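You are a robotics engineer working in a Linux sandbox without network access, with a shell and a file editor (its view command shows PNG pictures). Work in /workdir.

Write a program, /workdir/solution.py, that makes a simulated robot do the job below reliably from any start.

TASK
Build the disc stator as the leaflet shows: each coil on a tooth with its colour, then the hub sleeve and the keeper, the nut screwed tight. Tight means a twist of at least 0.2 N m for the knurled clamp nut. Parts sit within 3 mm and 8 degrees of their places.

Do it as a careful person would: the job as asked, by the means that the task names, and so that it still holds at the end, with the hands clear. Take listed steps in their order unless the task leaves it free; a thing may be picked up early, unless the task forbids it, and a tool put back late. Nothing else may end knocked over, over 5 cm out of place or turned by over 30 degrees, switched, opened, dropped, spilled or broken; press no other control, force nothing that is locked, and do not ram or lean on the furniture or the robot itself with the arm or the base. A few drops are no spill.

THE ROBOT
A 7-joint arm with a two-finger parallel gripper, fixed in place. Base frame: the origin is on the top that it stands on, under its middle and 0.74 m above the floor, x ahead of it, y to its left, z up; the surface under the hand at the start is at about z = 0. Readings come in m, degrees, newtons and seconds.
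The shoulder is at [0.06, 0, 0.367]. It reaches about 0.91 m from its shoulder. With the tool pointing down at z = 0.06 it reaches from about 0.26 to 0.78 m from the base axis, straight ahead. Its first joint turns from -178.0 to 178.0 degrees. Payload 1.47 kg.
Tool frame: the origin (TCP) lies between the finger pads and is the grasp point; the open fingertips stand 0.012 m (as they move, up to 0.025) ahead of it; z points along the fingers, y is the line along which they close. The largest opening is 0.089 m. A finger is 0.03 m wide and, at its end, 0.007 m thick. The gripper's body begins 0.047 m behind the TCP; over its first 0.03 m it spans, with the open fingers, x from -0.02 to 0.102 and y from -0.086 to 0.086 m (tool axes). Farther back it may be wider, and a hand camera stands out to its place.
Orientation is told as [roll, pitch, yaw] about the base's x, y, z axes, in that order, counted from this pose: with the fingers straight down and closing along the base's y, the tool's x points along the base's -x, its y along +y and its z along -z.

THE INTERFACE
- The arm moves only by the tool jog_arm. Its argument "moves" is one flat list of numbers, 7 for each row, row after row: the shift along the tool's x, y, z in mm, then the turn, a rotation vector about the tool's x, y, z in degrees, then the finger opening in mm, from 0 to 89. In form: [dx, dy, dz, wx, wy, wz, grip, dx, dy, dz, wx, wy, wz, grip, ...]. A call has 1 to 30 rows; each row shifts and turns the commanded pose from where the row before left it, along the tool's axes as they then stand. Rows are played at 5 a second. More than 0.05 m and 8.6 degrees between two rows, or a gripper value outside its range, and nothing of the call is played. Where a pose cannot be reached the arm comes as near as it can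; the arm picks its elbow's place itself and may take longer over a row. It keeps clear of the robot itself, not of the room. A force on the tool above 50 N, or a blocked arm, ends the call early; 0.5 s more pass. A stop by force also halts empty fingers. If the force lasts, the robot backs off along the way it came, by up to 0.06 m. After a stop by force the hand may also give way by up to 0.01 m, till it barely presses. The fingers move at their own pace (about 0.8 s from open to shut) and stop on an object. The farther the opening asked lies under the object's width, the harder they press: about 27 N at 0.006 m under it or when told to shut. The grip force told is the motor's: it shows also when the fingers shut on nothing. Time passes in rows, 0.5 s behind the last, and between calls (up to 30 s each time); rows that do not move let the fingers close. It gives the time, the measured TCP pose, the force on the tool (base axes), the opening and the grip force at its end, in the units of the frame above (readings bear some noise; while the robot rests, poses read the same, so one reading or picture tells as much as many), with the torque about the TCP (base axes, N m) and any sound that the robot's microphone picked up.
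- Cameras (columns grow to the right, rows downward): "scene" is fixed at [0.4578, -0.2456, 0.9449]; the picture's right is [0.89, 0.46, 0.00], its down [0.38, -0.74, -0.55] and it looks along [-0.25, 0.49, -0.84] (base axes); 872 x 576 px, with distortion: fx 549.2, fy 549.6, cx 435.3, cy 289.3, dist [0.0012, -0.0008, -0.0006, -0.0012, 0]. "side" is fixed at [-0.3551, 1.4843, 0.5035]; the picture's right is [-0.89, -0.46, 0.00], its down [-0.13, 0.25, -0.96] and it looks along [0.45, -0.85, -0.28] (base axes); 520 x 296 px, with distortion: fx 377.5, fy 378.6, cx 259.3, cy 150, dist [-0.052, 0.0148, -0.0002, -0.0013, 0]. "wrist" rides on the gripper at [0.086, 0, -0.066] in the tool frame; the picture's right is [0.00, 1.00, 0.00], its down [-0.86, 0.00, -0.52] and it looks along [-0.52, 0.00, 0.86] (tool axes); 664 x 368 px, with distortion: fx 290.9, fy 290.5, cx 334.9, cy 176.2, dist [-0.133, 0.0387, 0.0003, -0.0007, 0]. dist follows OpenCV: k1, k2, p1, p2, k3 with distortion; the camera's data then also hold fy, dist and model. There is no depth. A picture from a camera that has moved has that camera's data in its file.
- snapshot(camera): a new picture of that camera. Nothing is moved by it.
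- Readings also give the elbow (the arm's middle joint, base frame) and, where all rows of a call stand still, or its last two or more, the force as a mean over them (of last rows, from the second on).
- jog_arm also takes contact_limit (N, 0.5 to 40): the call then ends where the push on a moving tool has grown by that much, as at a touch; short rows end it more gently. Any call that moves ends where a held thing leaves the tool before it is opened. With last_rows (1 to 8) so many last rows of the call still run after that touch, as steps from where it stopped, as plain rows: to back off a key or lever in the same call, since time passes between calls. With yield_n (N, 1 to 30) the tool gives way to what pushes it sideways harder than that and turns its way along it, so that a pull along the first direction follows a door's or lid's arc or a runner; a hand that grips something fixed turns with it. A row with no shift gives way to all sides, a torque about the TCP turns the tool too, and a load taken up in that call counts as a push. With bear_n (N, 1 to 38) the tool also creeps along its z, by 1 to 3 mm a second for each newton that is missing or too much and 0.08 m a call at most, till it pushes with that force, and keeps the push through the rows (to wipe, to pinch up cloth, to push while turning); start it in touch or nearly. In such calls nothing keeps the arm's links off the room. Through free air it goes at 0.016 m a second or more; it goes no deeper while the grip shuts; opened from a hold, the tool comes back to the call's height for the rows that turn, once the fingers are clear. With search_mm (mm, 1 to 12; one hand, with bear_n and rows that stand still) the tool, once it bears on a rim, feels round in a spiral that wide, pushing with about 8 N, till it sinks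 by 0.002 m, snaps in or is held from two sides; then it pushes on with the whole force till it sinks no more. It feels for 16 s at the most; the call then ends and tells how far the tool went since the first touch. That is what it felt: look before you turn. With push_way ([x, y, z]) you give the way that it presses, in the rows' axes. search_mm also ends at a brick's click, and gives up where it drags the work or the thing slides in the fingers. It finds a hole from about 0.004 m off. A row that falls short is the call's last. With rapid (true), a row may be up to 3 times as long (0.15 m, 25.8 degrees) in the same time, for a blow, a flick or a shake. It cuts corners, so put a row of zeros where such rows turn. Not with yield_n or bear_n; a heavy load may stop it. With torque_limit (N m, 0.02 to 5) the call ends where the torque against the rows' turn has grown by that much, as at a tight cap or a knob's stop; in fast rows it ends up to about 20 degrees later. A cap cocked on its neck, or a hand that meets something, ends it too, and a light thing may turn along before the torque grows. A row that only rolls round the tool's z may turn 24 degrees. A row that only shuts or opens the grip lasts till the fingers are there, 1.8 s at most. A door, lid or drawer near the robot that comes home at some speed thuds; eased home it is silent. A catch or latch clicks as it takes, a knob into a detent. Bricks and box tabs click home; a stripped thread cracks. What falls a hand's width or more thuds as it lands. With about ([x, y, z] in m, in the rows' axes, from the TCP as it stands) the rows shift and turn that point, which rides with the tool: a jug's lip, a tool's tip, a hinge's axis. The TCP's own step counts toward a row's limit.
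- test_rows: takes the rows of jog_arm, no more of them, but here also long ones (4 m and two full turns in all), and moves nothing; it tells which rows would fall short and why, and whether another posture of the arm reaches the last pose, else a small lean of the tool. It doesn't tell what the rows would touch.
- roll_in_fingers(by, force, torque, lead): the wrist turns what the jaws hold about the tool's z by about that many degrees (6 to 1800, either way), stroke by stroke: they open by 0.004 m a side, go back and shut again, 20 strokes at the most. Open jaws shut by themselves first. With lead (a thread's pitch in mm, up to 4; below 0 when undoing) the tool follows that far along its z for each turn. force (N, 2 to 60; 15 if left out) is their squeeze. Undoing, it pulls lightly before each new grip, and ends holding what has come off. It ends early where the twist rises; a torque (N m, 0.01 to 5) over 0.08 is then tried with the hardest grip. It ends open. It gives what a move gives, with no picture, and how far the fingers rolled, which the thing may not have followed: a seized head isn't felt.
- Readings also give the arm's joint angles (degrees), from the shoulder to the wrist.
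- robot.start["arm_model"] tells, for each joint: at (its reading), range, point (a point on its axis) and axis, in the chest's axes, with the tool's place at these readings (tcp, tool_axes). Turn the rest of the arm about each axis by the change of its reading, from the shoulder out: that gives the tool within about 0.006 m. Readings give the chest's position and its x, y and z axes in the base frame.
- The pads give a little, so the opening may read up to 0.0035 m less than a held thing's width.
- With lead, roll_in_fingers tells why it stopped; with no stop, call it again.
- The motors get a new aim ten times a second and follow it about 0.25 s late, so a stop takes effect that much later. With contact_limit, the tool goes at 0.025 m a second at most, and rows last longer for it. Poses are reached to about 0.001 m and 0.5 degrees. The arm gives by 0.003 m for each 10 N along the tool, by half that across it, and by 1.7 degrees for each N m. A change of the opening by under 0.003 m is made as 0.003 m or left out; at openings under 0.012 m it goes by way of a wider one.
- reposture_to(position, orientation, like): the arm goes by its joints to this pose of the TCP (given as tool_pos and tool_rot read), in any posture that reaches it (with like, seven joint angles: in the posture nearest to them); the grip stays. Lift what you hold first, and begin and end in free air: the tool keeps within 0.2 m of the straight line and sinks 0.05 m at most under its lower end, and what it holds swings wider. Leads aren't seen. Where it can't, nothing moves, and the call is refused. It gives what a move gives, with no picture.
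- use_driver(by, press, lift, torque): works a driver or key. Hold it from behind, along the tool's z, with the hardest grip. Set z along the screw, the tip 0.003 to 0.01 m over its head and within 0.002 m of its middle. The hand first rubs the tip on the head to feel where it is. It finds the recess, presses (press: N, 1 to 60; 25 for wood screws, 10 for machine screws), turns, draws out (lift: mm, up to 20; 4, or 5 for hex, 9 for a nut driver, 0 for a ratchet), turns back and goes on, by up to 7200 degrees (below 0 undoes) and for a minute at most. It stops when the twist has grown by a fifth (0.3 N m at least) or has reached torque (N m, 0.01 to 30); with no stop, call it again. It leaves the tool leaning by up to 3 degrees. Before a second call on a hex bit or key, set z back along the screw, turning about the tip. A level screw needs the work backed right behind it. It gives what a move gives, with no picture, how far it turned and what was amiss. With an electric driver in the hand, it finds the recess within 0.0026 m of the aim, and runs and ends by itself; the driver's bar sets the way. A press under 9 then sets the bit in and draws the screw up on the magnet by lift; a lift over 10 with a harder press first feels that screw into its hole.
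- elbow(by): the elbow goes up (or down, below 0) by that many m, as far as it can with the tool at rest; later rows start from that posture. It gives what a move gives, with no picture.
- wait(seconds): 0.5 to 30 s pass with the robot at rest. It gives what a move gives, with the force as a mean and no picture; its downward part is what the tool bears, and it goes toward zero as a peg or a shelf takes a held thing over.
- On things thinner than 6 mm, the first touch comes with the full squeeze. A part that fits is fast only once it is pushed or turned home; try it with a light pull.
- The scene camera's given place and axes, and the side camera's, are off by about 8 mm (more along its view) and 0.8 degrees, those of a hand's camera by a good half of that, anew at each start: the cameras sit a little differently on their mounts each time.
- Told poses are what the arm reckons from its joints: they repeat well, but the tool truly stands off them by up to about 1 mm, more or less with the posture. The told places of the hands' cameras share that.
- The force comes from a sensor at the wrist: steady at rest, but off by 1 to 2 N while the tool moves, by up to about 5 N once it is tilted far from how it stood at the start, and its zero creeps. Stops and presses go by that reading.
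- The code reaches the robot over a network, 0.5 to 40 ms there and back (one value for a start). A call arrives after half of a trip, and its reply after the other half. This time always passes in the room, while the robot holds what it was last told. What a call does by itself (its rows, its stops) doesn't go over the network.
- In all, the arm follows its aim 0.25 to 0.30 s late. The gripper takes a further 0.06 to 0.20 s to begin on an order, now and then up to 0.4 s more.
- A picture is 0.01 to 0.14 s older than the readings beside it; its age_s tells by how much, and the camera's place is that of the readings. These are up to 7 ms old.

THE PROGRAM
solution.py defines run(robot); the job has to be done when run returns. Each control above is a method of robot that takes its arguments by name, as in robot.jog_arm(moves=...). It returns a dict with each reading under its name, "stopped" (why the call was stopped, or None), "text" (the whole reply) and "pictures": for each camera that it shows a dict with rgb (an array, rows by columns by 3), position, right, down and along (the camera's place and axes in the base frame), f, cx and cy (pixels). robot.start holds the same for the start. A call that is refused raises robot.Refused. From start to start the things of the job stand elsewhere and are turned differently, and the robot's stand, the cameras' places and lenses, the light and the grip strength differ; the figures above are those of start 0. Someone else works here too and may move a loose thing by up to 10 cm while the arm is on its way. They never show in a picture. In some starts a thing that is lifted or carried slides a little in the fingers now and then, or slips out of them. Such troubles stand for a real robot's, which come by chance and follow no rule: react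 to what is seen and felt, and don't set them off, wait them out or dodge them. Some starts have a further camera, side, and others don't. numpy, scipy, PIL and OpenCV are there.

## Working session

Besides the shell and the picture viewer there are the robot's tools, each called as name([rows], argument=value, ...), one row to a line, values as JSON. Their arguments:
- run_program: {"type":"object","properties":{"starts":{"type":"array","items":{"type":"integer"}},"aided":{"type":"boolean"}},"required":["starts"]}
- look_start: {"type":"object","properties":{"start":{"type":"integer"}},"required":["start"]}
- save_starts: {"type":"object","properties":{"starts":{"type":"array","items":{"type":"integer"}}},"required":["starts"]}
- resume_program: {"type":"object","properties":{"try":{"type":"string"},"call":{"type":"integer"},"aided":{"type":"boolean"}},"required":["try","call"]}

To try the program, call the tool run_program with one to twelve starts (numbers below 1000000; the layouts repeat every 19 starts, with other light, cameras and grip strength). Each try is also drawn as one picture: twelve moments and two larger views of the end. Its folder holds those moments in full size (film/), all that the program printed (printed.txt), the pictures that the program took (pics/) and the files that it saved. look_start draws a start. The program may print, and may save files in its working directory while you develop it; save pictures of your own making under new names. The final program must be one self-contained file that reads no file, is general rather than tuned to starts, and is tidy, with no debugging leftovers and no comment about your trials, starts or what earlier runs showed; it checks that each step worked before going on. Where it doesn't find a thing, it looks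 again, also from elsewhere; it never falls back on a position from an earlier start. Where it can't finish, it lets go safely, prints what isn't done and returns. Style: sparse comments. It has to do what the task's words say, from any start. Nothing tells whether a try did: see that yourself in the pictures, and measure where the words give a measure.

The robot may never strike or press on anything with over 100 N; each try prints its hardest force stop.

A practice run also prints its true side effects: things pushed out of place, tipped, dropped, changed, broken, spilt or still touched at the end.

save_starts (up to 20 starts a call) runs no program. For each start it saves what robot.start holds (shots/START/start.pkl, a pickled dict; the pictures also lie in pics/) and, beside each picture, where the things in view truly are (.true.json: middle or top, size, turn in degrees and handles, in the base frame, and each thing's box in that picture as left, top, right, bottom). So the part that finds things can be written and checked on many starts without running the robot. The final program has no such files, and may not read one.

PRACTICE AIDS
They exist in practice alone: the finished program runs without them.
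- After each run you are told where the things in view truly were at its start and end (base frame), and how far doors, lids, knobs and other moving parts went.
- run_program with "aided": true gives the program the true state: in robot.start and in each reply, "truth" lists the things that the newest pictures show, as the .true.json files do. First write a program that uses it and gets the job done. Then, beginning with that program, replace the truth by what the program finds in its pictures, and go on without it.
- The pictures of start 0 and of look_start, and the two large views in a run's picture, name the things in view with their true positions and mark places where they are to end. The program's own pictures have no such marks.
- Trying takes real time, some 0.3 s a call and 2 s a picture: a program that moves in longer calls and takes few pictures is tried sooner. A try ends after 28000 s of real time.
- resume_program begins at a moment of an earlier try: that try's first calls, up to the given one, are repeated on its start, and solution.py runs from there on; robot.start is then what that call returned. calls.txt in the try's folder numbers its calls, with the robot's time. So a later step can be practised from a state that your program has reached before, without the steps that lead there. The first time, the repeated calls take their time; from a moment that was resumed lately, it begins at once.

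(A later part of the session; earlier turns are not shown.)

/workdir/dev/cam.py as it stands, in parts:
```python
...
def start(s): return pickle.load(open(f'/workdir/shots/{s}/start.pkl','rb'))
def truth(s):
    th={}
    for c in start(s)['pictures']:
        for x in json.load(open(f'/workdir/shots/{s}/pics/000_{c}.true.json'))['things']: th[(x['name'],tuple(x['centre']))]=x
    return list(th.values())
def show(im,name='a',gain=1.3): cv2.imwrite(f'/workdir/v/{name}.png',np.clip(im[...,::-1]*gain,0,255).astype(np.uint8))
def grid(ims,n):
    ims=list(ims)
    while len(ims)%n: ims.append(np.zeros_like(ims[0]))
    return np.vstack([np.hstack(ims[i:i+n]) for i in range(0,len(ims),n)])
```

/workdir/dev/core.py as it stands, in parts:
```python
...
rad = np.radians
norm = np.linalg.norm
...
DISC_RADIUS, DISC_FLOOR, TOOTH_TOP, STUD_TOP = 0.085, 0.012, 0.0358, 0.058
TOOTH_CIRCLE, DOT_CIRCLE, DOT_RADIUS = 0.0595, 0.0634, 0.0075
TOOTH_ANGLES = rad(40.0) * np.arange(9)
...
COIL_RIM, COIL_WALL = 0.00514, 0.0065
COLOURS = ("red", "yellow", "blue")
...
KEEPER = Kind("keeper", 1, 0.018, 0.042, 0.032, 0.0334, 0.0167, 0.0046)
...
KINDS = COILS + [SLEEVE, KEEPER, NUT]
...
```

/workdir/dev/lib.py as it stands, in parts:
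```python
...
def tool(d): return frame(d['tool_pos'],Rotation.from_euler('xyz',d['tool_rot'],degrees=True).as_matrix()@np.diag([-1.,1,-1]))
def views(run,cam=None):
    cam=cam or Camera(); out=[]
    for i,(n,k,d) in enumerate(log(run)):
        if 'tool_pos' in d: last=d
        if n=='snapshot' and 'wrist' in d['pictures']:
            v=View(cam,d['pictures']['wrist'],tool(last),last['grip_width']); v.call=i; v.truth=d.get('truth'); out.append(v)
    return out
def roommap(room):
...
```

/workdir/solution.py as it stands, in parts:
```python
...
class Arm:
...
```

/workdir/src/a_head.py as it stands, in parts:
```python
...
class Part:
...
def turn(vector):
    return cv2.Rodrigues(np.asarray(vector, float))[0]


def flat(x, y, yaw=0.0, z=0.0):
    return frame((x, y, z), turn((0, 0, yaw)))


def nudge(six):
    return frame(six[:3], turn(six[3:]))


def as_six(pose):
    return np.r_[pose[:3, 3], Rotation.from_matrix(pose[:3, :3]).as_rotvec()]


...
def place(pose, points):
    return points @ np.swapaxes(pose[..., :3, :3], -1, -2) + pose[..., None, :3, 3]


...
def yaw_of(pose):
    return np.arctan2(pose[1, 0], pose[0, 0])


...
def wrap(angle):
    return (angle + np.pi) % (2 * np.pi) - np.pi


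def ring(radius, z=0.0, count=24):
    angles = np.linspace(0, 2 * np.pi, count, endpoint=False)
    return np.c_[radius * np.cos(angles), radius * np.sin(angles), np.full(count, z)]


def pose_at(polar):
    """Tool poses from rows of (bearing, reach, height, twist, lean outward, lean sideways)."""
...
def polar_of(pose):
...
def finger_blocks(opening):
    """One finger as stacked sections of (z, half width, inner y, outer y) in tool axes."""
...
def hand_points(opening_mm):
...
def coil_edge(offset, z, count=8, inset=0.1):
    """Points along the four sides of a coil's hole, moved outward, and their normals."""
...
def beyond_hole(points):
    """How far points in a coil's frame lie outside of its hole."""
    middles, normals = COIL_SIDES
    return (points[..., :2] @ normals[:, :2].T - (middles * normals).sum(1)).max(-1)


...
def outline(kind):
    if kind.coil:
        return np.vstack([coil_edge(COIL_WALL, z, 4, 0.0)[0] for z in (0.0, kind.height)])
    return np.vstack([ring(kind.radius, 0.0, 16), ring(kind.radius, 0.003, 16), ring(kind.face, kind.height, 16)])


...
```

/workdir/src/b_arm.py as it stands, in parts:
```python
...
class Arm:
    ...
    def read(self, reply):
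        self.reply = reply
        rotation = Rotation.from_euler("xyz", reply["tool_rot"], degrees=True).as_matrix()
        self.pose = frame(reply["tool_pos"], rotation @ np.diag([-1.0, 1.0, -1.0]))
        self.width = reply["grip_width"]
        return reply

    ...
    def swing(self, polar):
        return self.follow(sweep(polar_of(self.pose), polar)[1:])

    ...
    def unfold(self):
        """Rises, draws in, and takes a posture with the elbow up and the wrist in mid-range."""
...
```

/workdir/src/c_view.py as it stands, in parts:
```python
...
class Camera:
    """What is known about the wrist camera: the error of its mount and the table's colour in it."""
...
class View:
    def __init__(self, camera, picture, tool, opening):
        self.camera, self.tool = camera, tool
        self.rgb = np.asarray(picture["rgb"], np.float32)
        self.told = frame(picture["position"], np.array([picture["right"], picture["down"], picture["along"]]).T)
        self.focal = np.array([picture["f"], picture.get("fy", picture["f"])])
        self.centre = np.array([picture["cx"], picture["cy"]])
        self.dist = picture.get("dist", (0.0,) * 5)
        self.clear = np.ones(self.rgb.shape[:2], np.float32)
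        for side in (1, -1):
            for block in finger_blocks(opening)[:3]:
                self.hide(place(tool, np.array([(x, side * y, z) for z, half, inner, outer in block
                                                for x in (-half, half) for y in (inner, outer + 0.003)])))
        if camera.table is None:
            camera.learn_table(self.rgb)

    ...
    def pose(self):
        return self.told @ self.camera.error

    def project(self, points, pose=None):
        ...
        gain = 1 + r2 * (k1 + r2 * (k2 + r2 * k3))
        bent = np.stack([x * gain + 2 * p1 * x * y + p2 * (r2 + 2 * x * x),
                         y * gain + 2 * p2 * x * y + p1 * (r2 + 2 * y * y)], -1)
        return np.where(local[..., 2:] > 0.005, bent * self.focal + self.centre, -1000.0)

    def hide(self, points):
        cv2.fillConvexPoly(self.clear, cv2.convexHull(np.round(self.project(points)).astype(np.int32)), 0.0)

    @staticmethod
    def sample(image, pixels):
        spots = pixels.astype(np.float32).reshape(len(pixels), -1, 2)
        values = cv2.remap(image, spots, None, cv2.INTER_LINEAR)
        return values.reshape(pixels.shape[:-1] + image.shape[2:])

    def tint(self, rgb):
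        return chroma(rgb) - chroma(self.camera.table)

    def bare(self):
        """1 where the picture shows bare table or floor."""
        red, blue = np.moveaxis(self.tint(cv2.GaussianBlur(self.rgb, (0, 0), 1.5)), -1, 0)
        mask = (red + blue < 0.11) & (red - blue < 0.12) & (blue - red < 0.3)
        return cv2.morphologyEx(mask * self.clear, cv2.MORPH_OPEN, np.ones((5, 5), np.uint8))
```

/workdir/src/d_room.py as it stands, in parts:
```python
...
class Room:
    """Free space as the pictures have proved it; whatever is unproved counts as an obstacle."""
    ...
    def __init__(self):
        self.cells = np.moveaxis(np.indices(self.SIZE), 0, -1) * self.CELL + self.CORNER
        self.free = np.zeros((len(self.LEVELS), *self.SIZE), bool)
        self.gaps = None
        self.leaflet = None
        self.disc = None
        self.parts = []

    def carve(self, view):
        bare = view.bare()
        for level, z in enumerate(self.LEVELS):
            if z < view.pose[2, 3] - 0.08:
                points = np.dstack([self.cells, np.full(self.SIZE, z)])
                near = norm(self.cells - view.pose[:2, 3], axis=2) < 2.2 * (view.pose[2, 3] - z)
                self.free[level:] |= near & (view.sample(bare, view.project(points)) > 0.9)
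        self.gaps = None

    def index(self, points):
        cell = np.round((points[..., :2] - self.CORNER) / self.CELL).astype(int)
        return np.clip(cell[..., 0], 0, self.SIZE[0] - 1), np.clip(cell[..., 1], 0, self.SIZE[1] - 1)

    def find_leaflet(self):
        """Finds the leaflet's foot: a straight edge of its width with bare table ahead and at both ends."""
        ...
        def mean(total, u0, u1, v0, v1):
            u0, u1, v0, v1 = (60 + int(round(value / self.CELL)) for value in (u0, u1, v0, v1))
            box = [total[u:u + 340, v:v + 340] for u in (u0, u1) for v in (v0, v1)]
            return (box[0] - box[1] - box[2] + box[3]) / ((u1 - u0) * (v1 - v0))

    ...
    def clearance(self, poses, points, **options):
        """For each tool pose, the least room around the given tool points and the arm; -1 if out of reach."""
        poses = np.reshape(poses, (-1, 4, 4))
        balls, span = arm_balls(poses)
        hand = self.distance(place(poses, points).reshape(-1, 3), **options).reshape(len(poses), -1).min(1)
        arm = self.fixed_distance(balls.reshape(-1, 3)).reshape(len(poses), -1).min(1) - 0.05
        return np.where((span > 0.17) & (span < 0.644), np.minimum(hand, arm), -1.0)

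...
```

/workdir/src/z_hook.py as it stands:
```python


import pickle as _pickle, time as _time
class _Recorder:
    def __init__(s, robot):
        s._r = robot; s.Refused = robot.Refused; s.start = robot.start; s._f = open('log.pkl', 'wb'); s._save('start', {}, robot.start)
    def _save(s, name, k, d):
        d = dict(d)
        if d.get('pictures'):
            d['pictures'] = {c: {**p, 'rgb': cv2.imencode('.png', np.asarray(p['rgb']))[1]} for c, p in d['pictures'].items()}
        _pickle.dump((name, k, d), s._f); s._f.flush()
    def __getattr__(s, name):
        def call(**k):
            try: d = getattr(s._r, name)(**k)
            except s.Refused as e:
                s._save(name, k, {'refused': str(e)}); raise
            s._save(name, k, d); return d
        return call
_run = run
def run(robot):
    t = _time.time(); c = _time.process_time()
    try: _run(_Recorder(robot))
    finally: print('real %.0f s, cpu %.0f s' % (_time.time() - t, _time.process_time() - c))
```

View /workdir/v/a.png

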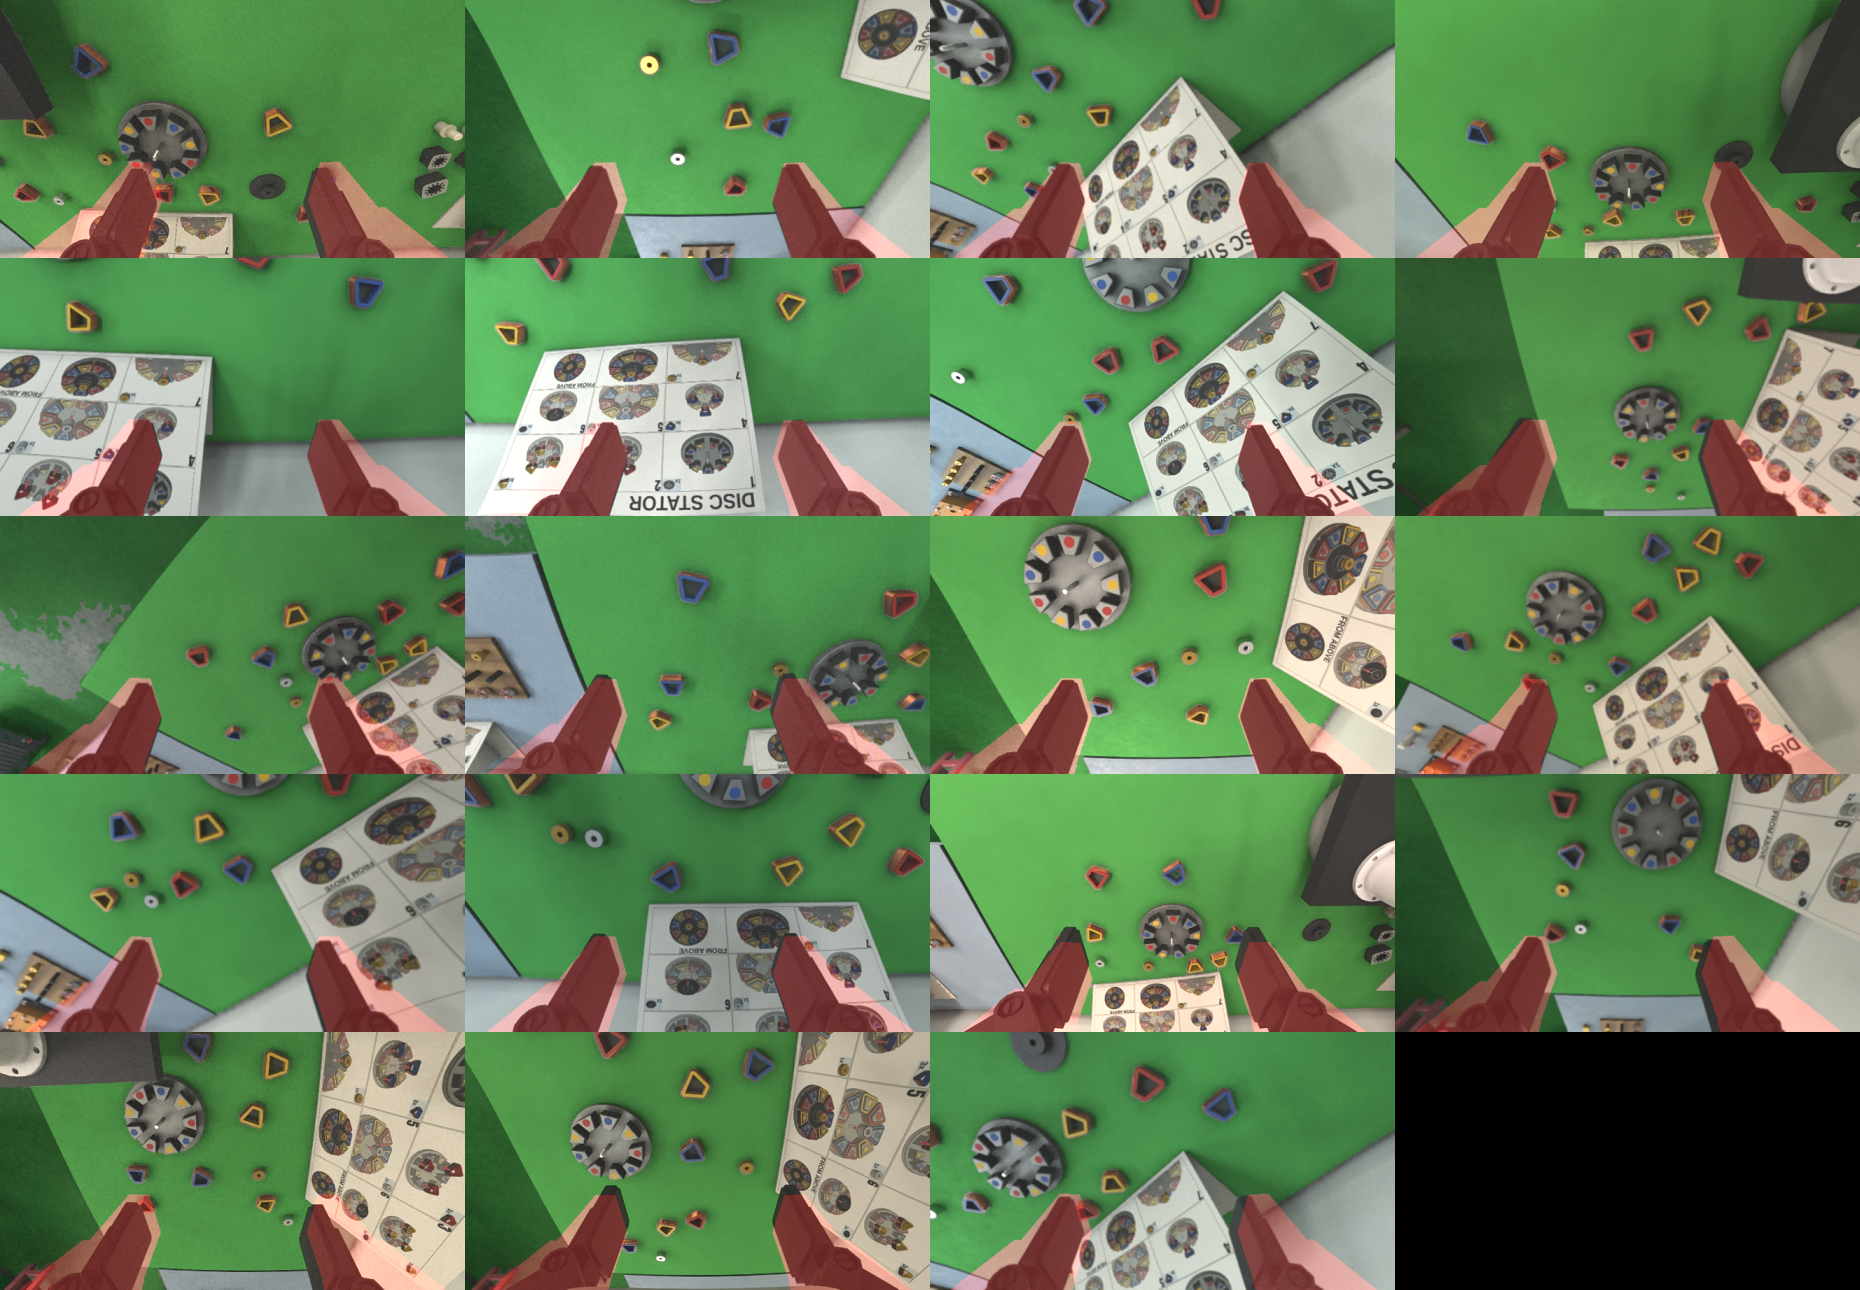

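```bash
cd /workdir/src
python3 - <<'EOF'
import re
s=open('c_view.py').read()
old=s[s.index("        self.clear = np.ones("):s.index("        if camera.table is None:")]
new='''        self.hidden = [place(tool, np.array([(x, side * y, z) for z, half, inner, outer in block
                                             for x in (-half, half) for y in (inner, outer)]))
                       for side in (1, -1) for block in finger_blocks(opening)[:3]]
'''
s=s.replace(old,new)
old=s[s.index("    def hide(self"):s.index("    @staticmethod")]
new='''    def clear(self):
        """1 where neither the fingers nor what they hold is in the way."""
        mask = np.ones(self.rgb.shape[:2], np.float32)
        for points in self.hidden:
            cv2.fillConvexPoly(mask, cv2.convexHull(np.round(self.project(points)).astype(np.int32)), 0.0)
        return mask

'''
s=s.replace(old,new).replace("mask * self.clear,","mask * self.clear(),")
open('c_view.py','w').write(s)
s=open('d_room.py').read()
s=s.replace("""        self.gaps = None
        self.leaflet = None""","""        self.table = np.zeros(self.SIZE, bool)
        self.gaps = None
        self.leaflet = None""")
old=s[s.index("    def carve("):s.index("    def index(")]
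new='''    def carve(self, view):
        bright = cv2.blur(view.rgb[..., 1], (5, 5)) > 0.65 * view.camera.table[1]
        layers = np.dstack([view.bare(), bright]).astype(np.float32)
        distance = norm(self.cells - view.pose[:2, 3], axis=2)
        for level, z in enumerate(self.LEVELS):
            if z < view.pose[2, 3] - 0.08:
                seen = view.sample(layers, view.project(np.dstack([self.cells, np.full(self.SIZE, z)]))) > 0.9
                seen &= distance[..., None] < 2.2 * (view.pose[2, 3] - z)
                self.free[level:] |= seen[..., 0]
                self.table |= seen.all(2) & (level == 0)
        self.gaps = None

'''
s=s.replace(old,new)
open('d_room.py','w').write(s)
EOF
cat > y_probe.py <<'EOF'


class Job:
    def __init__(self, robot):
        self.robot, self.arm, self.camera, self.room = robot, Arm(robot), Camera(), Room()
        self.room.carve(View(self.camera, robot.start["pictures"]["wrist"], self.arm.pose, self.arm.width))

    def look(self):
        return View(self.camera, self.robot.snapshot(camera="wrist")["pictures"]["wrist"], self.arm.pose, self.arm.width)

    def travel(self, polar):
        points = hand_points(round(1000 * self.arm.opening))
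        if self.room.clearance(pose_at(polar), points)[0] < 0.03: return False
        route = self.room.route(polar_of(self.arm.pose), polar, points)
        if route is None: return False
        for node in route:
            s = self.arm.swing(node)
            if s: print(s)
        return True

    def station(self, bearing, order):
        seen = False
        for outer in order:
            for reach, z, lean in ([(0.5, 0.36, 45), (0.43, 0.38, 48), (0.35, 0.42, 48)] if outer else [(0.36, 0.32, 12), (0.3, 0.38, 15), (0.22, 0.40, 18)]):
                if self.travel(np.array([bearing, reach, z, 0, rad(lean), 0])):
                    self.room.carve(self.look()); seen = True
                    print('%d/%d' % (np.degrees(bearing), reach * 100), end=' ')
                    break
        return seen

    def survey(self):
        self.arm.unfold()
        self.room.carve(self.look())
        home = polar_of(self.arm.pose)[0]
        order = [0, 1]
        self.station(home, order)
        for side in (-1, 1) if home > 0 else (1, -1):
            for bearing in home + side * rad(36) * np.arange(1, 7):
                if self.room.leaflet is None: self.room.find_leaflet()
                spots = pose_at([[bearing, r, 0, 0, 0, 0] for r in np.linspace(0.25, 0.6, 20)])[:, :3, 3]
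                order.reverse()
                if abs(bearing) > rad(150) or self.room.table[self.room.index(spots)].mean() < 0.1 or not self.station(bearing, order):
                    break


def run(robot):
    job = Job(robot)
    job.survey()
    print('\nleaflet', None if job.room.leaflet is None else np.round(as_six(job.room.leaflet), 3), job.arm.reply['joint angles'], job.arm.reply['time_s'])
EOF
cat > ../dev/build.sh <<'EOF'
#!/bin/bash
cd /workdir/src; cat [a-g]_*.py $1 z_hook.py > ../solution.py; python3 -m py_compile ../solution.py && wc -l ../solution.py
EOF
chmod +x ../dev/build.sh; ../dev/build.sh y_probe.py
```

```text
623 ../solution.py
```

run_program(starts=[14,8], aided=true)

```text
start 14: the program ran to its end; ended at 24 s after 20 calls; force stops 0; side effects: none; picture: runs/009_start14/film.png
truly, at the start (base frame, m): toothed stator disc middle [0.446, -0.26, 0.029], turned 163.0 degrees; red coil middle [0.241, -0.281, 0.01], turned -166.0 degrees; yellow coil middle [0.6, -0.145, 0.01], turned -151.0 degrees; blue coil middle [0.484, -0.104, 0.01], turned 4.0 degrees; red coil middle [0.632, -0.336, 0.01], turned 68.0 degrees; yellow coil middle [0.178, -0.174, 0.01], turned -48.0 degrees; blue coil middle [0.704, -0.23, 0.01], turned -8.0 degrees; red coil middle [0.214, -0.037, 0.01], turned 123.0 degrees; yellow coil middle [0.162, 0.071, 0.01], turned 32.0 degrees; blue coil middle [0.685, -0.016, 0.01], turned 47.0 degrees; hub sleeve middle [0.85, -0.107, 0.01], turned -168.0 degrees; coil keeper middle [0.036, -0.183, 0.009], turned -134.0 degrees; knurled clamp nut middle [0.794, -0.228, 0.008], turned -169.0 degrees
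truly, at the end (base frame, m): toothed stator disc middle [0.446, -0.26, 0.029], turned 163.0 degrees; red coil middle [0.241, -0.281, 0.01], turned -166.0 degrees; yellow coil middle [0.6, -0.145, 0.01], turned -151.0 degrees; blue coil middle [0.484, -0.104, 0.01], turned 4.0 degrees; red coil middle [0.632, -0.336, 0.01], turned 68.0 degrees; yellow coil middle [0.178, -0.174, 0.01], turned -48.0 degrees; blue coil middle [0.704, -0.23, 0.01], turned -8.0 degrees; red coil middle [0.214, -0.037, 0.01], turned 123.0 degrees; yellow coil middle [0.162, 0.071, 0.01], turned 32.0 degrees; blue coil middle [0.685, -0.016, 0.01], turned 47.0 degrees; hub sleeve middle [0.85, -0.107, 0.01], turned -168.0 degrees; coil keeper middle [0.036, -0.183, 0.009], turned -134.0 degrees; knurled clamp nut middle [0.794, -0.228, 0.008], turned -169.0 degrees; small bore guide middle [-0.16, -0.232, 0.022], turned 0.0 degrees
-68/36 -68/50 -32/50 -32/36 3/36 3/50 -104/36 -104/50 
leaflet [0.434 0.029 0.    0.    0.    1.536] [-95.8, -15.6, -12.0, 148.8, -19.3, 2.2, 15.2] 24.1
real 27 s, cpu 2 s

start 8: the program ran to its end; ended at 39 s after 33 calls; force stops 0; side effects: none; picture: runs/009_start8/film.png
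truly, at the start (base frame, m): toothed stator disc middle [0.272, -0.298, 0.029], turned -168.0 degrees; red coil middle [0.201, -0.153, 0.01], turned 5.0 degrees; yellow coil middle [0.161, -0.635, 0.01], turned 144.0 degrees; blue coil middle [0.405, 0.149, 0.01], turned 176.0 degrees; red coil middle [0.271, -0.465, 0.01], turned -39.0 degrees; yellow coil middle [0.279, -0.07, 0.01], turned -5.0 degrees; blue coil middle [0.321, -0.541, 0.01], turned -8.0 degrees; red coil middle [0.356, -0.022, 0.01], turned -131.0 degrees; yellow coil middle [0.445, -0.303, 0.01], turned -110.0 degrees; blue coil middle [0.421, -0.553, 0.01], turned 7.0 degrees; hub sleeve middle [0.162, -0.54, 0.01], turned 180.0 degrees; coil keeper middle [0.178, -0.005, 0.009], turned -124.0 degrees; knurled clamp nut middle [0.382, -0.49, 0.008], turned -164.0 degrees; leaflet middle [0.604, -0.303, 0.133], turned -93.0 degrees
truly, at the end (base frame, m): toothed stator disc middle [0.272, -0.298, 0.029], turned -168.0 degrees; red coil middle [0.201, -0.153, 0.01], turned 5.0 degrees; yellow coil middle [0.161, -0.635, 0.01], turned 144.0 degrees; blue coil middle [0.405, 0.149, 0.01], turned 176.0 degrees; red coil middle [0.271, -0.465, 0.01], turned -39.0 degrees; yellow coil middle [0.279, -0.07, 0.01], turned -5.0 degrees; blue coil middle [0.321, -0.541, 0.01], turned -8.0 degrees; red coil middle [0.356, -0.022, 0.01], turned -131.0 degrees; yellow coil middle [0.445, -0.303, 0.01], turned -110.0 degrees; blue coil middle [0.421, -0.553, 0.01], turned 7.0 degrees; hub sleeve middle [0.162, -0.54, 0.01], turned 180.0 degrees; coil keeper middle [0.178, -0.005, 0.009], turned -124.0 degrees; knurled clamp nut middle [0.382, -0.49, 0.008], turned -164.0 degrees
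-6/30 -6/35 29/50 29/36 65/36 65/43 101/50 101/36 -42/50 -42/36 -78/36 -78/50 -114/50 -114/36 
leaflet [ 0.507 -0.305  0.     0.     0.    -0.07 ] [-92.3, -32.6, -20.8, 149.6, -15.5, 49.7, 12.4] 38.6
real 45 s, cpu 2 s
```

```bash
cd /workdir/dev; cat > u2.py <<'EOF'
from lib import *
import time
ims=[]
for run in sys.argv[1:]:
    V=views(run); room=Room()
    for v in V: room.carve(v)
    t=time.time(); print(run,room.find_leaflet(),time.time()-t)
    ims.append(cv2.resize(roommap(room),None,fx=1.66,fy=1.66,interpolation=cv2.INTER_NEAREST)[:368*2])
V=views(sys.argv[1])
g=grid([v.rgb for v in V[1:7]],3); m=np.hstack(ims); m=np.pad(m,((0,0),(0,g.shape[1]-m.shape[1]),(0,0)))
show(np.vstack([g,m/1.3]))
EOF
python3 u2.py 009_start14 009_start8
```

```text
009_start14 0.8814596917338264 0.9532124996185303
009_start8 0.9163278840922331 0.8610713481903076
```

View /workdir/v/a.png

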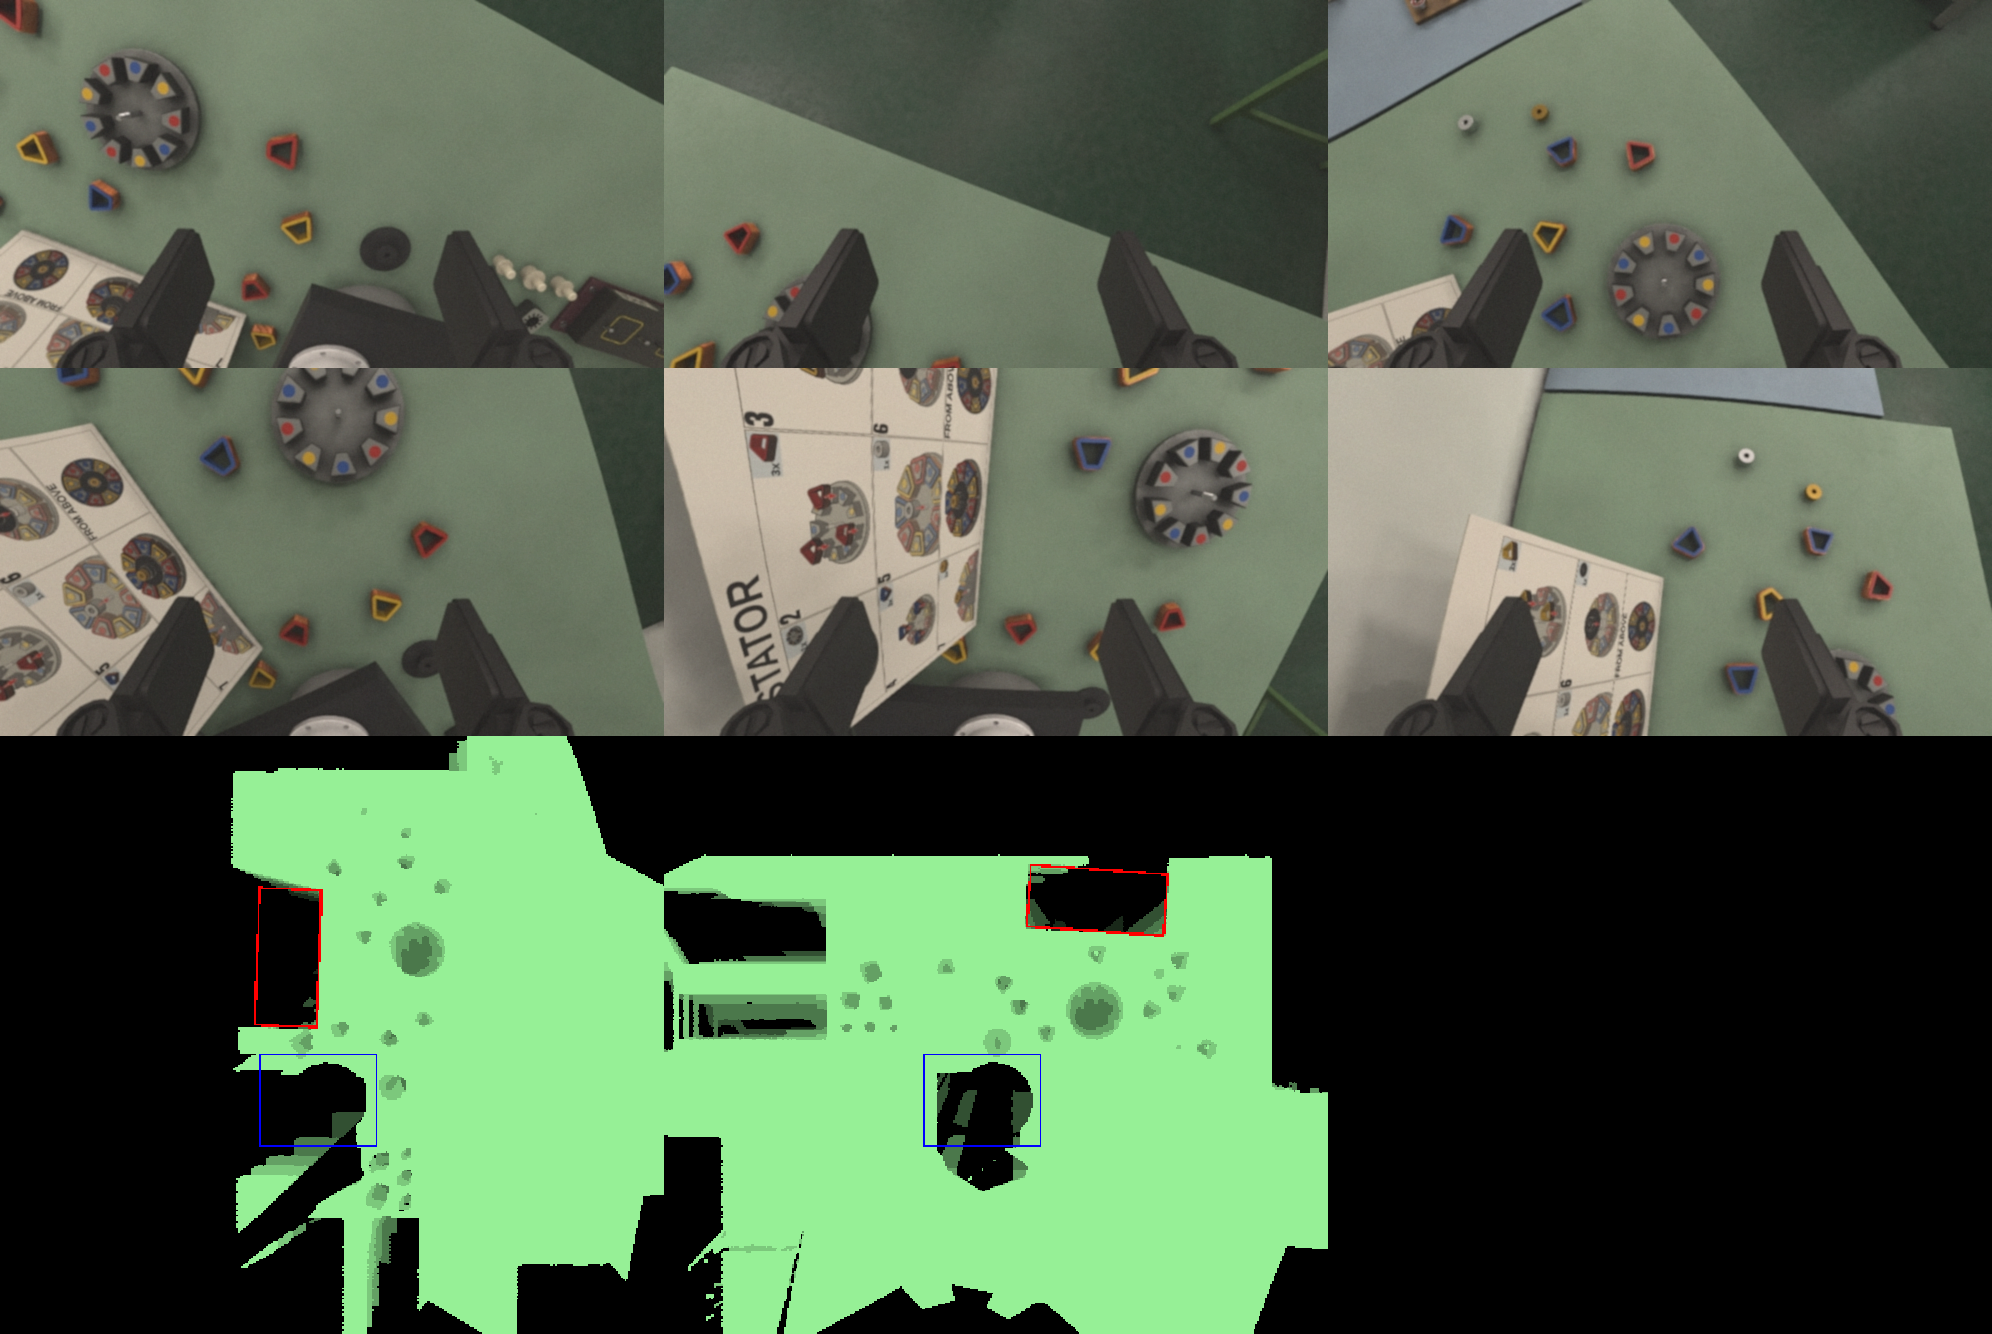

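```bash
cd /workdir/src
python3 - <<'EOF'
s=open('c_view.py').read()
s+='''
    def strength(self, name, rgb):
        """How much of the named thing's look each pixel has."""
        r, g, b = np.moveaxis(rgb / (self.camera.table * np.float32([1.13, 1, 1.13])), -1, 0)
        if name == "red":
            value = r - g - 1.2 * abs(g - b)
        elif name in ("yellow", "nut"):
            value = g - b - 0.7 * abs(r - g) - 0.04 * g
        elif name == "blue":
            value = 1.5 * (b - np.maximum(r, g))
        elif name == "sleeve":
            value = np.minimum(8 * ((r + b) / 2 - 0.885 * g), g) - 3 * np.maximum(abs(r - b) - 0.06 * g, 0)
        elif name == "keeper":
            value = np.minimum(1 - g, 5 * ((r + b) / (2 * g + 0.01) - 0.885))
        else:
            value = np.minimum(np.maximum.reduce([self.strength(colour, rgb) for colour in COLOURS]), 0.4)
        return np.maximum(value, 0)

    def area(self, z):
        """Corners of the part of the plane at this height that the picture shows well."""
        spots = np.moveaxis(np.mgrid[-1:1:0.02, -1:1:0.02], 0, -1).reshape(-1, 2) * 1.5 * (self.pose[2, 3] - z)
        spots += self.pose[:2, 3]
        pixels = self.project(np.c_[spots, np.full(len(spots), z)])
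        spots = spots[((pixels > 0) & (pixels < self.rgb.shape[1::-1])).all(1)]
        return spots.min(0), spots.max(0)
'''
open('c_view.py','w').write(s)
EOF
cat > c_w_find.py <<'EOF'


# ---------------------------------------------------------------- finding and measuring things

def circle(radius, z, count, outward=1):
    return ring(radius, z, count), ring(outward, 0.0, count)


def contours(kind):
    """Edges of a part's upper faces, as points and normals that lead off the face; one list a face."""
    if kind.coil:
        inner, outward = coil_edge(0.0, kind.height, 10)
        return [[coil_edge(COIL_RIM, kind.height, 10, 0.0), (inner, -outward)]]
    faces = [[circle(kind.face, kind.height, 40), circle(kind.bore, kind.height, 20, -1)]]
    return faces + [[circle(kind.radius, 0.003, 48)]] if kind is KEEPER else faces


DOTS = np.c_[DOT_CIRCLE * np.cos(TOOTH_ANGLES), DOT_CIRCLE * np.sin(TOOTH_ANGLES), np.full(9, TOOTH_TOP)]


def dot_contours(teeth):
    points, normals = circle(DOT_RADIUS, 0.0, 16)
    return [[(points + DOTS[tooth], normals)] for tooth in teeth]


@lru_cache(maxsize=None)
def stencils(kind, cell):
    """Top views of a part's upper face, or with no kind of the disc's dots, for a range of yaws."""
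    half = int((kind.radius + 0.008 if kind else DISC_RADIUS) / cell)
    fine = (np.moveaxis(np.indices((6 * half + 3,) * 2), 0, -1) - 3 * half - 1) * cell / 3
    yaws = range(0, 40, 4) if kind is None else range(0, 360, 12) if kind.coil else [0]
    result = []
    for yaw in rad(yaws):
        spots = fine @ turn((0, 0, yaw))[:2, :2]
        radial = norm(spots, axis=2)
        if kind is None:
            angle = (np.arctan2(spots[..., 1], spots[..., 0]) + rad(20)) % rad(40) - rad(20)
            spots = radial[..., None] * np.dstack([np.cos(angle), np.sin(angle)])
            dots = norm(spots - (DOT_CIRCLE, 0), axis=2) < DOT_RADIUS
            stencil = 1.5 * dots - 0.5 * (beyond_hole(spots - (TOOTH_CIRCLE, 0)) < 0)
        elif kind.coil:
            stencil = (beyond_hole(spots) > 0) & (beyond_hole(spots) < COIL_RIM) & (radial < kind.radius - 0.001)
        else:
            stencil = (radial < kind.radius) & (radial > kind.bore * (kind is not KEEPER))
        result.append((yaw, cv2.resize(stencil.astype(np.float32), (2 * half + 1,) * 2, interpolation=cv2.INTER_AREA)))
    return result


def match(view, kind, near=None, within=0.0, base=0.0, least=0.5, most=6):
    """Poses at which the picture looks like that part (or the disc) standing at height base."""
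    z = base + (TOOTH_TOP if kind is None else 0.003 if kind is KEEPER else kind.height)
    cell = 0.001 if view.pose[2, 3] < 0.25 and kind not in (None, KEEPER) else 0.002
    shapes = stencils(kind, cell)
    half = len(shapes[0][1]) // 2
    low, high = view.area(z) if near is None else (near[:2, 3] - within, near[:2, 3] + within)
    low, high = low - (half + 1) * cell, high + (half + 1) * cell
    spots = np.moveaxis(np.mgrid[low[0]:high[0]:cell, low[1]:high[1]:cell, z:z + 1][..., 0], 0, -1)
    image = view.strength(kind.name if kind else "dots", cv2.GaussianBlur(view.rgb, (0, 0), 0.8)) * view.clear()
    image = view.sample(image.astype(np.float32), view.project(spots))
    image += np.random.default_rng(0).normal(0, 0.02, image.shape).astype(np.float32)
    scores = np.array([cv2.matchTemplate(image, stencil, cv2.TM_CCOEFF_NORMED) for _, stencil in shapes])
    best, found = scores.max(0), []
    while len(found) < most and best.max() > least:
        i, j = np.unravel_index(best.argmax(), best.shape)
        found.append((best[i, j], flat(*spots[i + half, j + half, :2], shapes[scores[:, i, j].argmax()][0], base)))
        cv2.circle(best, (int(j), int(i)), int(half * 0.9), 0.0, -1)
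    return found


def trace(view, faces, pose, reach):
    """Looks along each edge point's normal for where the colour of its face ends."""
    steps = np.arange(-reach - 3, reach + 3.01, 0.25)
    clear, found = view.clear(), []
    for face in faces:
        points, normals = (np.vstack(arrays) for arrays in zip(*face))
        pixels = view.project(place(pose, points))
        along = view.project(place(pose, points + 1e-4 * np.cross((0, 0, 1), normals))) - pixels
        along /= np.maximum(norm(along, axis=1, keepdims=True), 1e-9)
        inside = view.project(place(pose, points - 0.0025 * normals))
        across = along[:, ::-1] * (1, -1)
        across *= np.sign((across * (pixels - inside)).sum(1, keepdims=True))
        shown = view.sample(clear, inside) > 0.5
        shown &= ((pixels > reach + 3) & (pixels < np.array(clear.shape[::-1]) - reach - 4)).all(1)
        if shown.sum() < 6:
            continue
        lines = pixels[:, None] + steps[:, None] * across[:, None]
        profile = np.mean([view.sample(view.rgb, lines + shift * along[:, None]) for shift in (-1, 0, 1)], axis=0)
        colour = np.median(view.sample(view.rgb, inside)[shown], axis=0)
        unlike = norm(gaussian_filter1d(profile, 2.0, axis=1) - colour, axis=2)
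        rise = unlike[:, 16:-8] - unlike[:, 8:-16]
        before, after = unlike[:, 2:-22], unlike[:, 22:-2]
        peak = np.zeros(rise.shape, bool)
        peak[:, 1:-1] = (rise[:, 1:-1] >= rise[:, :-2]) & (rise[:, 1:-1] > rise[:, 2:])
        merit = peak * rise * np.exp(-(2 * before / (after + 1)) ** 2)
        pick = merit.argmax(1)
        weight = np.clip(merit.max(1) / 15 - 0.15, 0, 1)
        found.append([array[shown] for array in (points, pixels + steps[12:-12][pick, None] * across, across, weight)])
    return [np.concatenate(arrays) for arrays in zip(*found)]


@dataclass
class Fit:
    pose: np.ndarray
    quality: float = 0.0
    edges: list = None


def misfit(view, edges, pose, camera_pose=None):
    points, pixels, across, _ = edges
    return ((view.project(place(pose, points), camera_pose) - pixels) * across).sum(1)


def fit(view, faces, guess, spread, reaches=(5, 3, 2, 2)):
    """Refines a pose on the picture's edges; spread tells how far each of its six values may stray."""
    six, edges, quality = np.zeros(6), None, 0.0
    for reach in reaches:
        edges = trace(view, faces, guess @ nudge(six), reach)
        if not edges:
            return Fit(guess)
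        for _ in range(4):
            error = misfit(view, edges, guess @ nudge(six))
            slopes = np.array([misfit(view, edges, guess @ nudge(six + step)) - error for step in 1e-5 * np.eye(6)]) / 1e-5
            weight = edges[3] / (1 + (error / (0.3 * reach)) ** 2) ** 2
            six -= np.linalg.solve((slopes * weight) @ slopes.T + np.diag(spread ** -2.0),
                                   (slopes * weight) @ error + six * spread ** -2.0)
        agree = (abs(misfit(view, edges, guess @ nudge(six))) < 1.0) & (edges[3] > 0.1)
        quality = agree.sum() / max(len(agree), 0.7 * sum(len(points) for face in faces for points, _ in face))
    return Fit(guess @ nudge(six), quality, edges)


STANDING = np.array([0.02, 0.02, 1e-5, 1e-4, 1e-4, 0.5])
LOOSE = np.array([0.02, 0.02, 0.005, 0.02, 0.02, 0.5])


def bare_around(view, bare, kind, pose):
    """The share of a line round the part's silhouette that shows bare table."""
    pixels = view.project(place(pose, outline(kind)))
    hull = cv2.convexHull(pixels.astype(np.float32))[:, 0]
    line = np.vstack([np.linspace(a, b, int(norm(b - a)) + 2) for a, b in zip(hull, np.roll(hull, 1, 0))])
    away = line - pixels.mean(0)
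    line += away * (0.15 + 5 / norm(away, axis=1, keepdims=True))
    return view.sample(bare, line).sum() / max(view.sample(view.clear(), line).sum(), 0.6 * len(line))


def find_parts(view, kind, near=None, within=0.0):
    """Parts of one kind that stand on the table in this picture, best first."""
    bare, parts = view.bare(), []
    for likeness, pose in match(view, kind, near, within):
        around = bare_around(view, bare, kind, pose)
        if around > 0.3:
            result = fit(view, contours(kind), pose, STANDING, (4, 2, 2))
            parts.append(Part(kind, result.pose, likeness * result.quality * min(1.0, 0.4 + around)))
    return sorted(parts, key=lambda part: -part.score)


def dot_colours(view, disc):
    """For each tooth, how strongly its dot shows each colour; zeros where it is hidden."""
    pixels = view.project(place(disc, (DOTS[:, None] + ring(0.003, 0.0, 8)).reshape(-1, 3)))
    rgb, clear = view.sample(view.rgb, pixels), view.sample(view.clear(), pixels)
    return np.array([np.percentile((view.strength(name, rgb) * clear).reshape(9, 8), 20, axis=1) for name in COLOURS]).T


def fit_disc(view, guess, spread, reaches=(6, 3, 2, 2)):
    teeth = np.flatnonzero(dot_colours(view, guess).max(1) > 0.1)
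    return fit(view, dot_contours(teeth), guess, spread, reaches) if len(teeth) >= 3 else Fit(guess)


def find_disc(view, near=None, within=0.0):
    """The best fit of the disc in this picture, its yaw known up to a tooth."""
    fits = [Fit(np.eye(4))]
    for _, pose in match(view, None, near, within, least=0.15, most=3):
        result = fit_disc(view, pose, LOOSE, (4, 3, 2))
        if result.edges:
            result.quality *= len(result.edges[0]) / 144
            fits.append(result)
    return max(fits, key=lambda result: result.quality)
EOF
cd ../dev; cat > u3.py <<'EOF'
from lib import *
import time
NM={'red coil':'red','yellow coil':'yellow','blue coil':'blue','hub sleeve':'sleeve','coil keeper':'keeper','knurled clamp nut':'nut'}
V=[]
for s in range(38):
    d=start(s); V.append((s,0,View(Camera(),d['pictures']['wrist'],tool(d),d['grip_width'])))
for r,s in (('009_start14',14),('009_start8',8)): V+=[(s,i+1,v) for i,v in enumerate(views(r))]
res={k.name:([],[]) for k in KINDS}; res['disc']=([],[]); miss=[]; fp=[]; t=time.time()
def crop(v,p,txt,h=30):
    u=v.project(np.array([p]))[0]; im=cv2.getRectSubPix(v.rgb,(2*h,2*h),tuple(map(float,u))); im=cv2.resize(im,(120,120),interpolation=cv2.INTER_CUBIC); cv2.putText(im,txt,(1,10),0,0.38,(255,255,255)); return im
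for s,i,v in V:
    T=truth(s); cl=v.clear()
    for k in KINDS:
        P=find_parts(v,k); tt=[x for x in T if NM.get(x['name'])==k.name]; used=set()
        for x in tt:
            m=[p for p in P if norm(p.pose[:2,3]-x['centre'][:2])<0.025]; used|=set(m)
            px=v.project(place(flat(*x['centre'][:2]),ring(k.radius+.003,k.height)))
            if v.sample(cl,px).min()>0.5 and norm(v.pose[:2,3]-x['centre'][:2])<1.3*v.pose[2,3]:
                sc=m[0].score if m else 0; res[k.name][0].append(sc)
                bad=m and k.coil and abs(wrap(yaw_of(m[0].pose)-rad(x['turn'] if 'turn' in x else x['yaw'])))>0.3
                if sc<0.4 or bad: miss.append(crop(v,x['centre'],'%d.%d %s %.2f%s'%(s,i,k.name[:3],sc,' Y' if bad else '')))
        for p in P:
            if p not in used:
                res[k.name][1].append(p.score)
                if p.score>0.3: fp.append(crop(v,p.pose[:3,3]+(0,0,.01),'FP %d.%d %s %.2f'%(s,i,k.name[:3],p.score)))
    f=find_disc(v); x=[x for x in T if 'disc' in x['name']][0]
    res['disc'][int(norm(f.pose[:2,3]-x['centre'][:2])>0.02)].append(f.quality)
print(time.time()-t,len(V))
for k,(a,b) in res.items(): print(k,len(a),np.round(np.percentile(a,[5,20,50,90]),2),'FP',np.round(sorted(b)[-5:],2))
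show(grid((miss[:90]+fp[:54]),16))
EOF
python3 -c "
from cam import *; print(truth(0)[1])"; python3 u3.py
```

```text
{'name': 'red coil', 'centre': [0.39, 0.32, 0.01], 'size': [0.042, 0.048, 0.02], 'yaw': 77.0, 'tilt': 0, 'foot_top_z': [0.0, 0.02], 'box': [218, 170, 232, 179]}
32.94461441040039 62
red 67 [0.44 0.54 0.69 0.83] FP [0.17 0.17 0.2  0.2  0.25]
yellow 76 [0.48 0.64 0.81 0.86] FP []
blue 71 [0.49 0.62 0.76 0.87] FP []
sleeve 23 [0.69 0.71 0.81 0.91] FP [0.37 0.39 0.39 0.42 0.43]
keeper 15 [0.   0.48 0.8  0.88] FP [0.29 0.29 0.32 0.32 0.32]
nut 32 [0.43 0.66 0.75 0.85] FP [0.28 0.3  0.32 0.32 0.41]
disc 39 [0.48 0.72 0.93 0.99] FP [0.   0.12 0.14 0.19 0.39]
```

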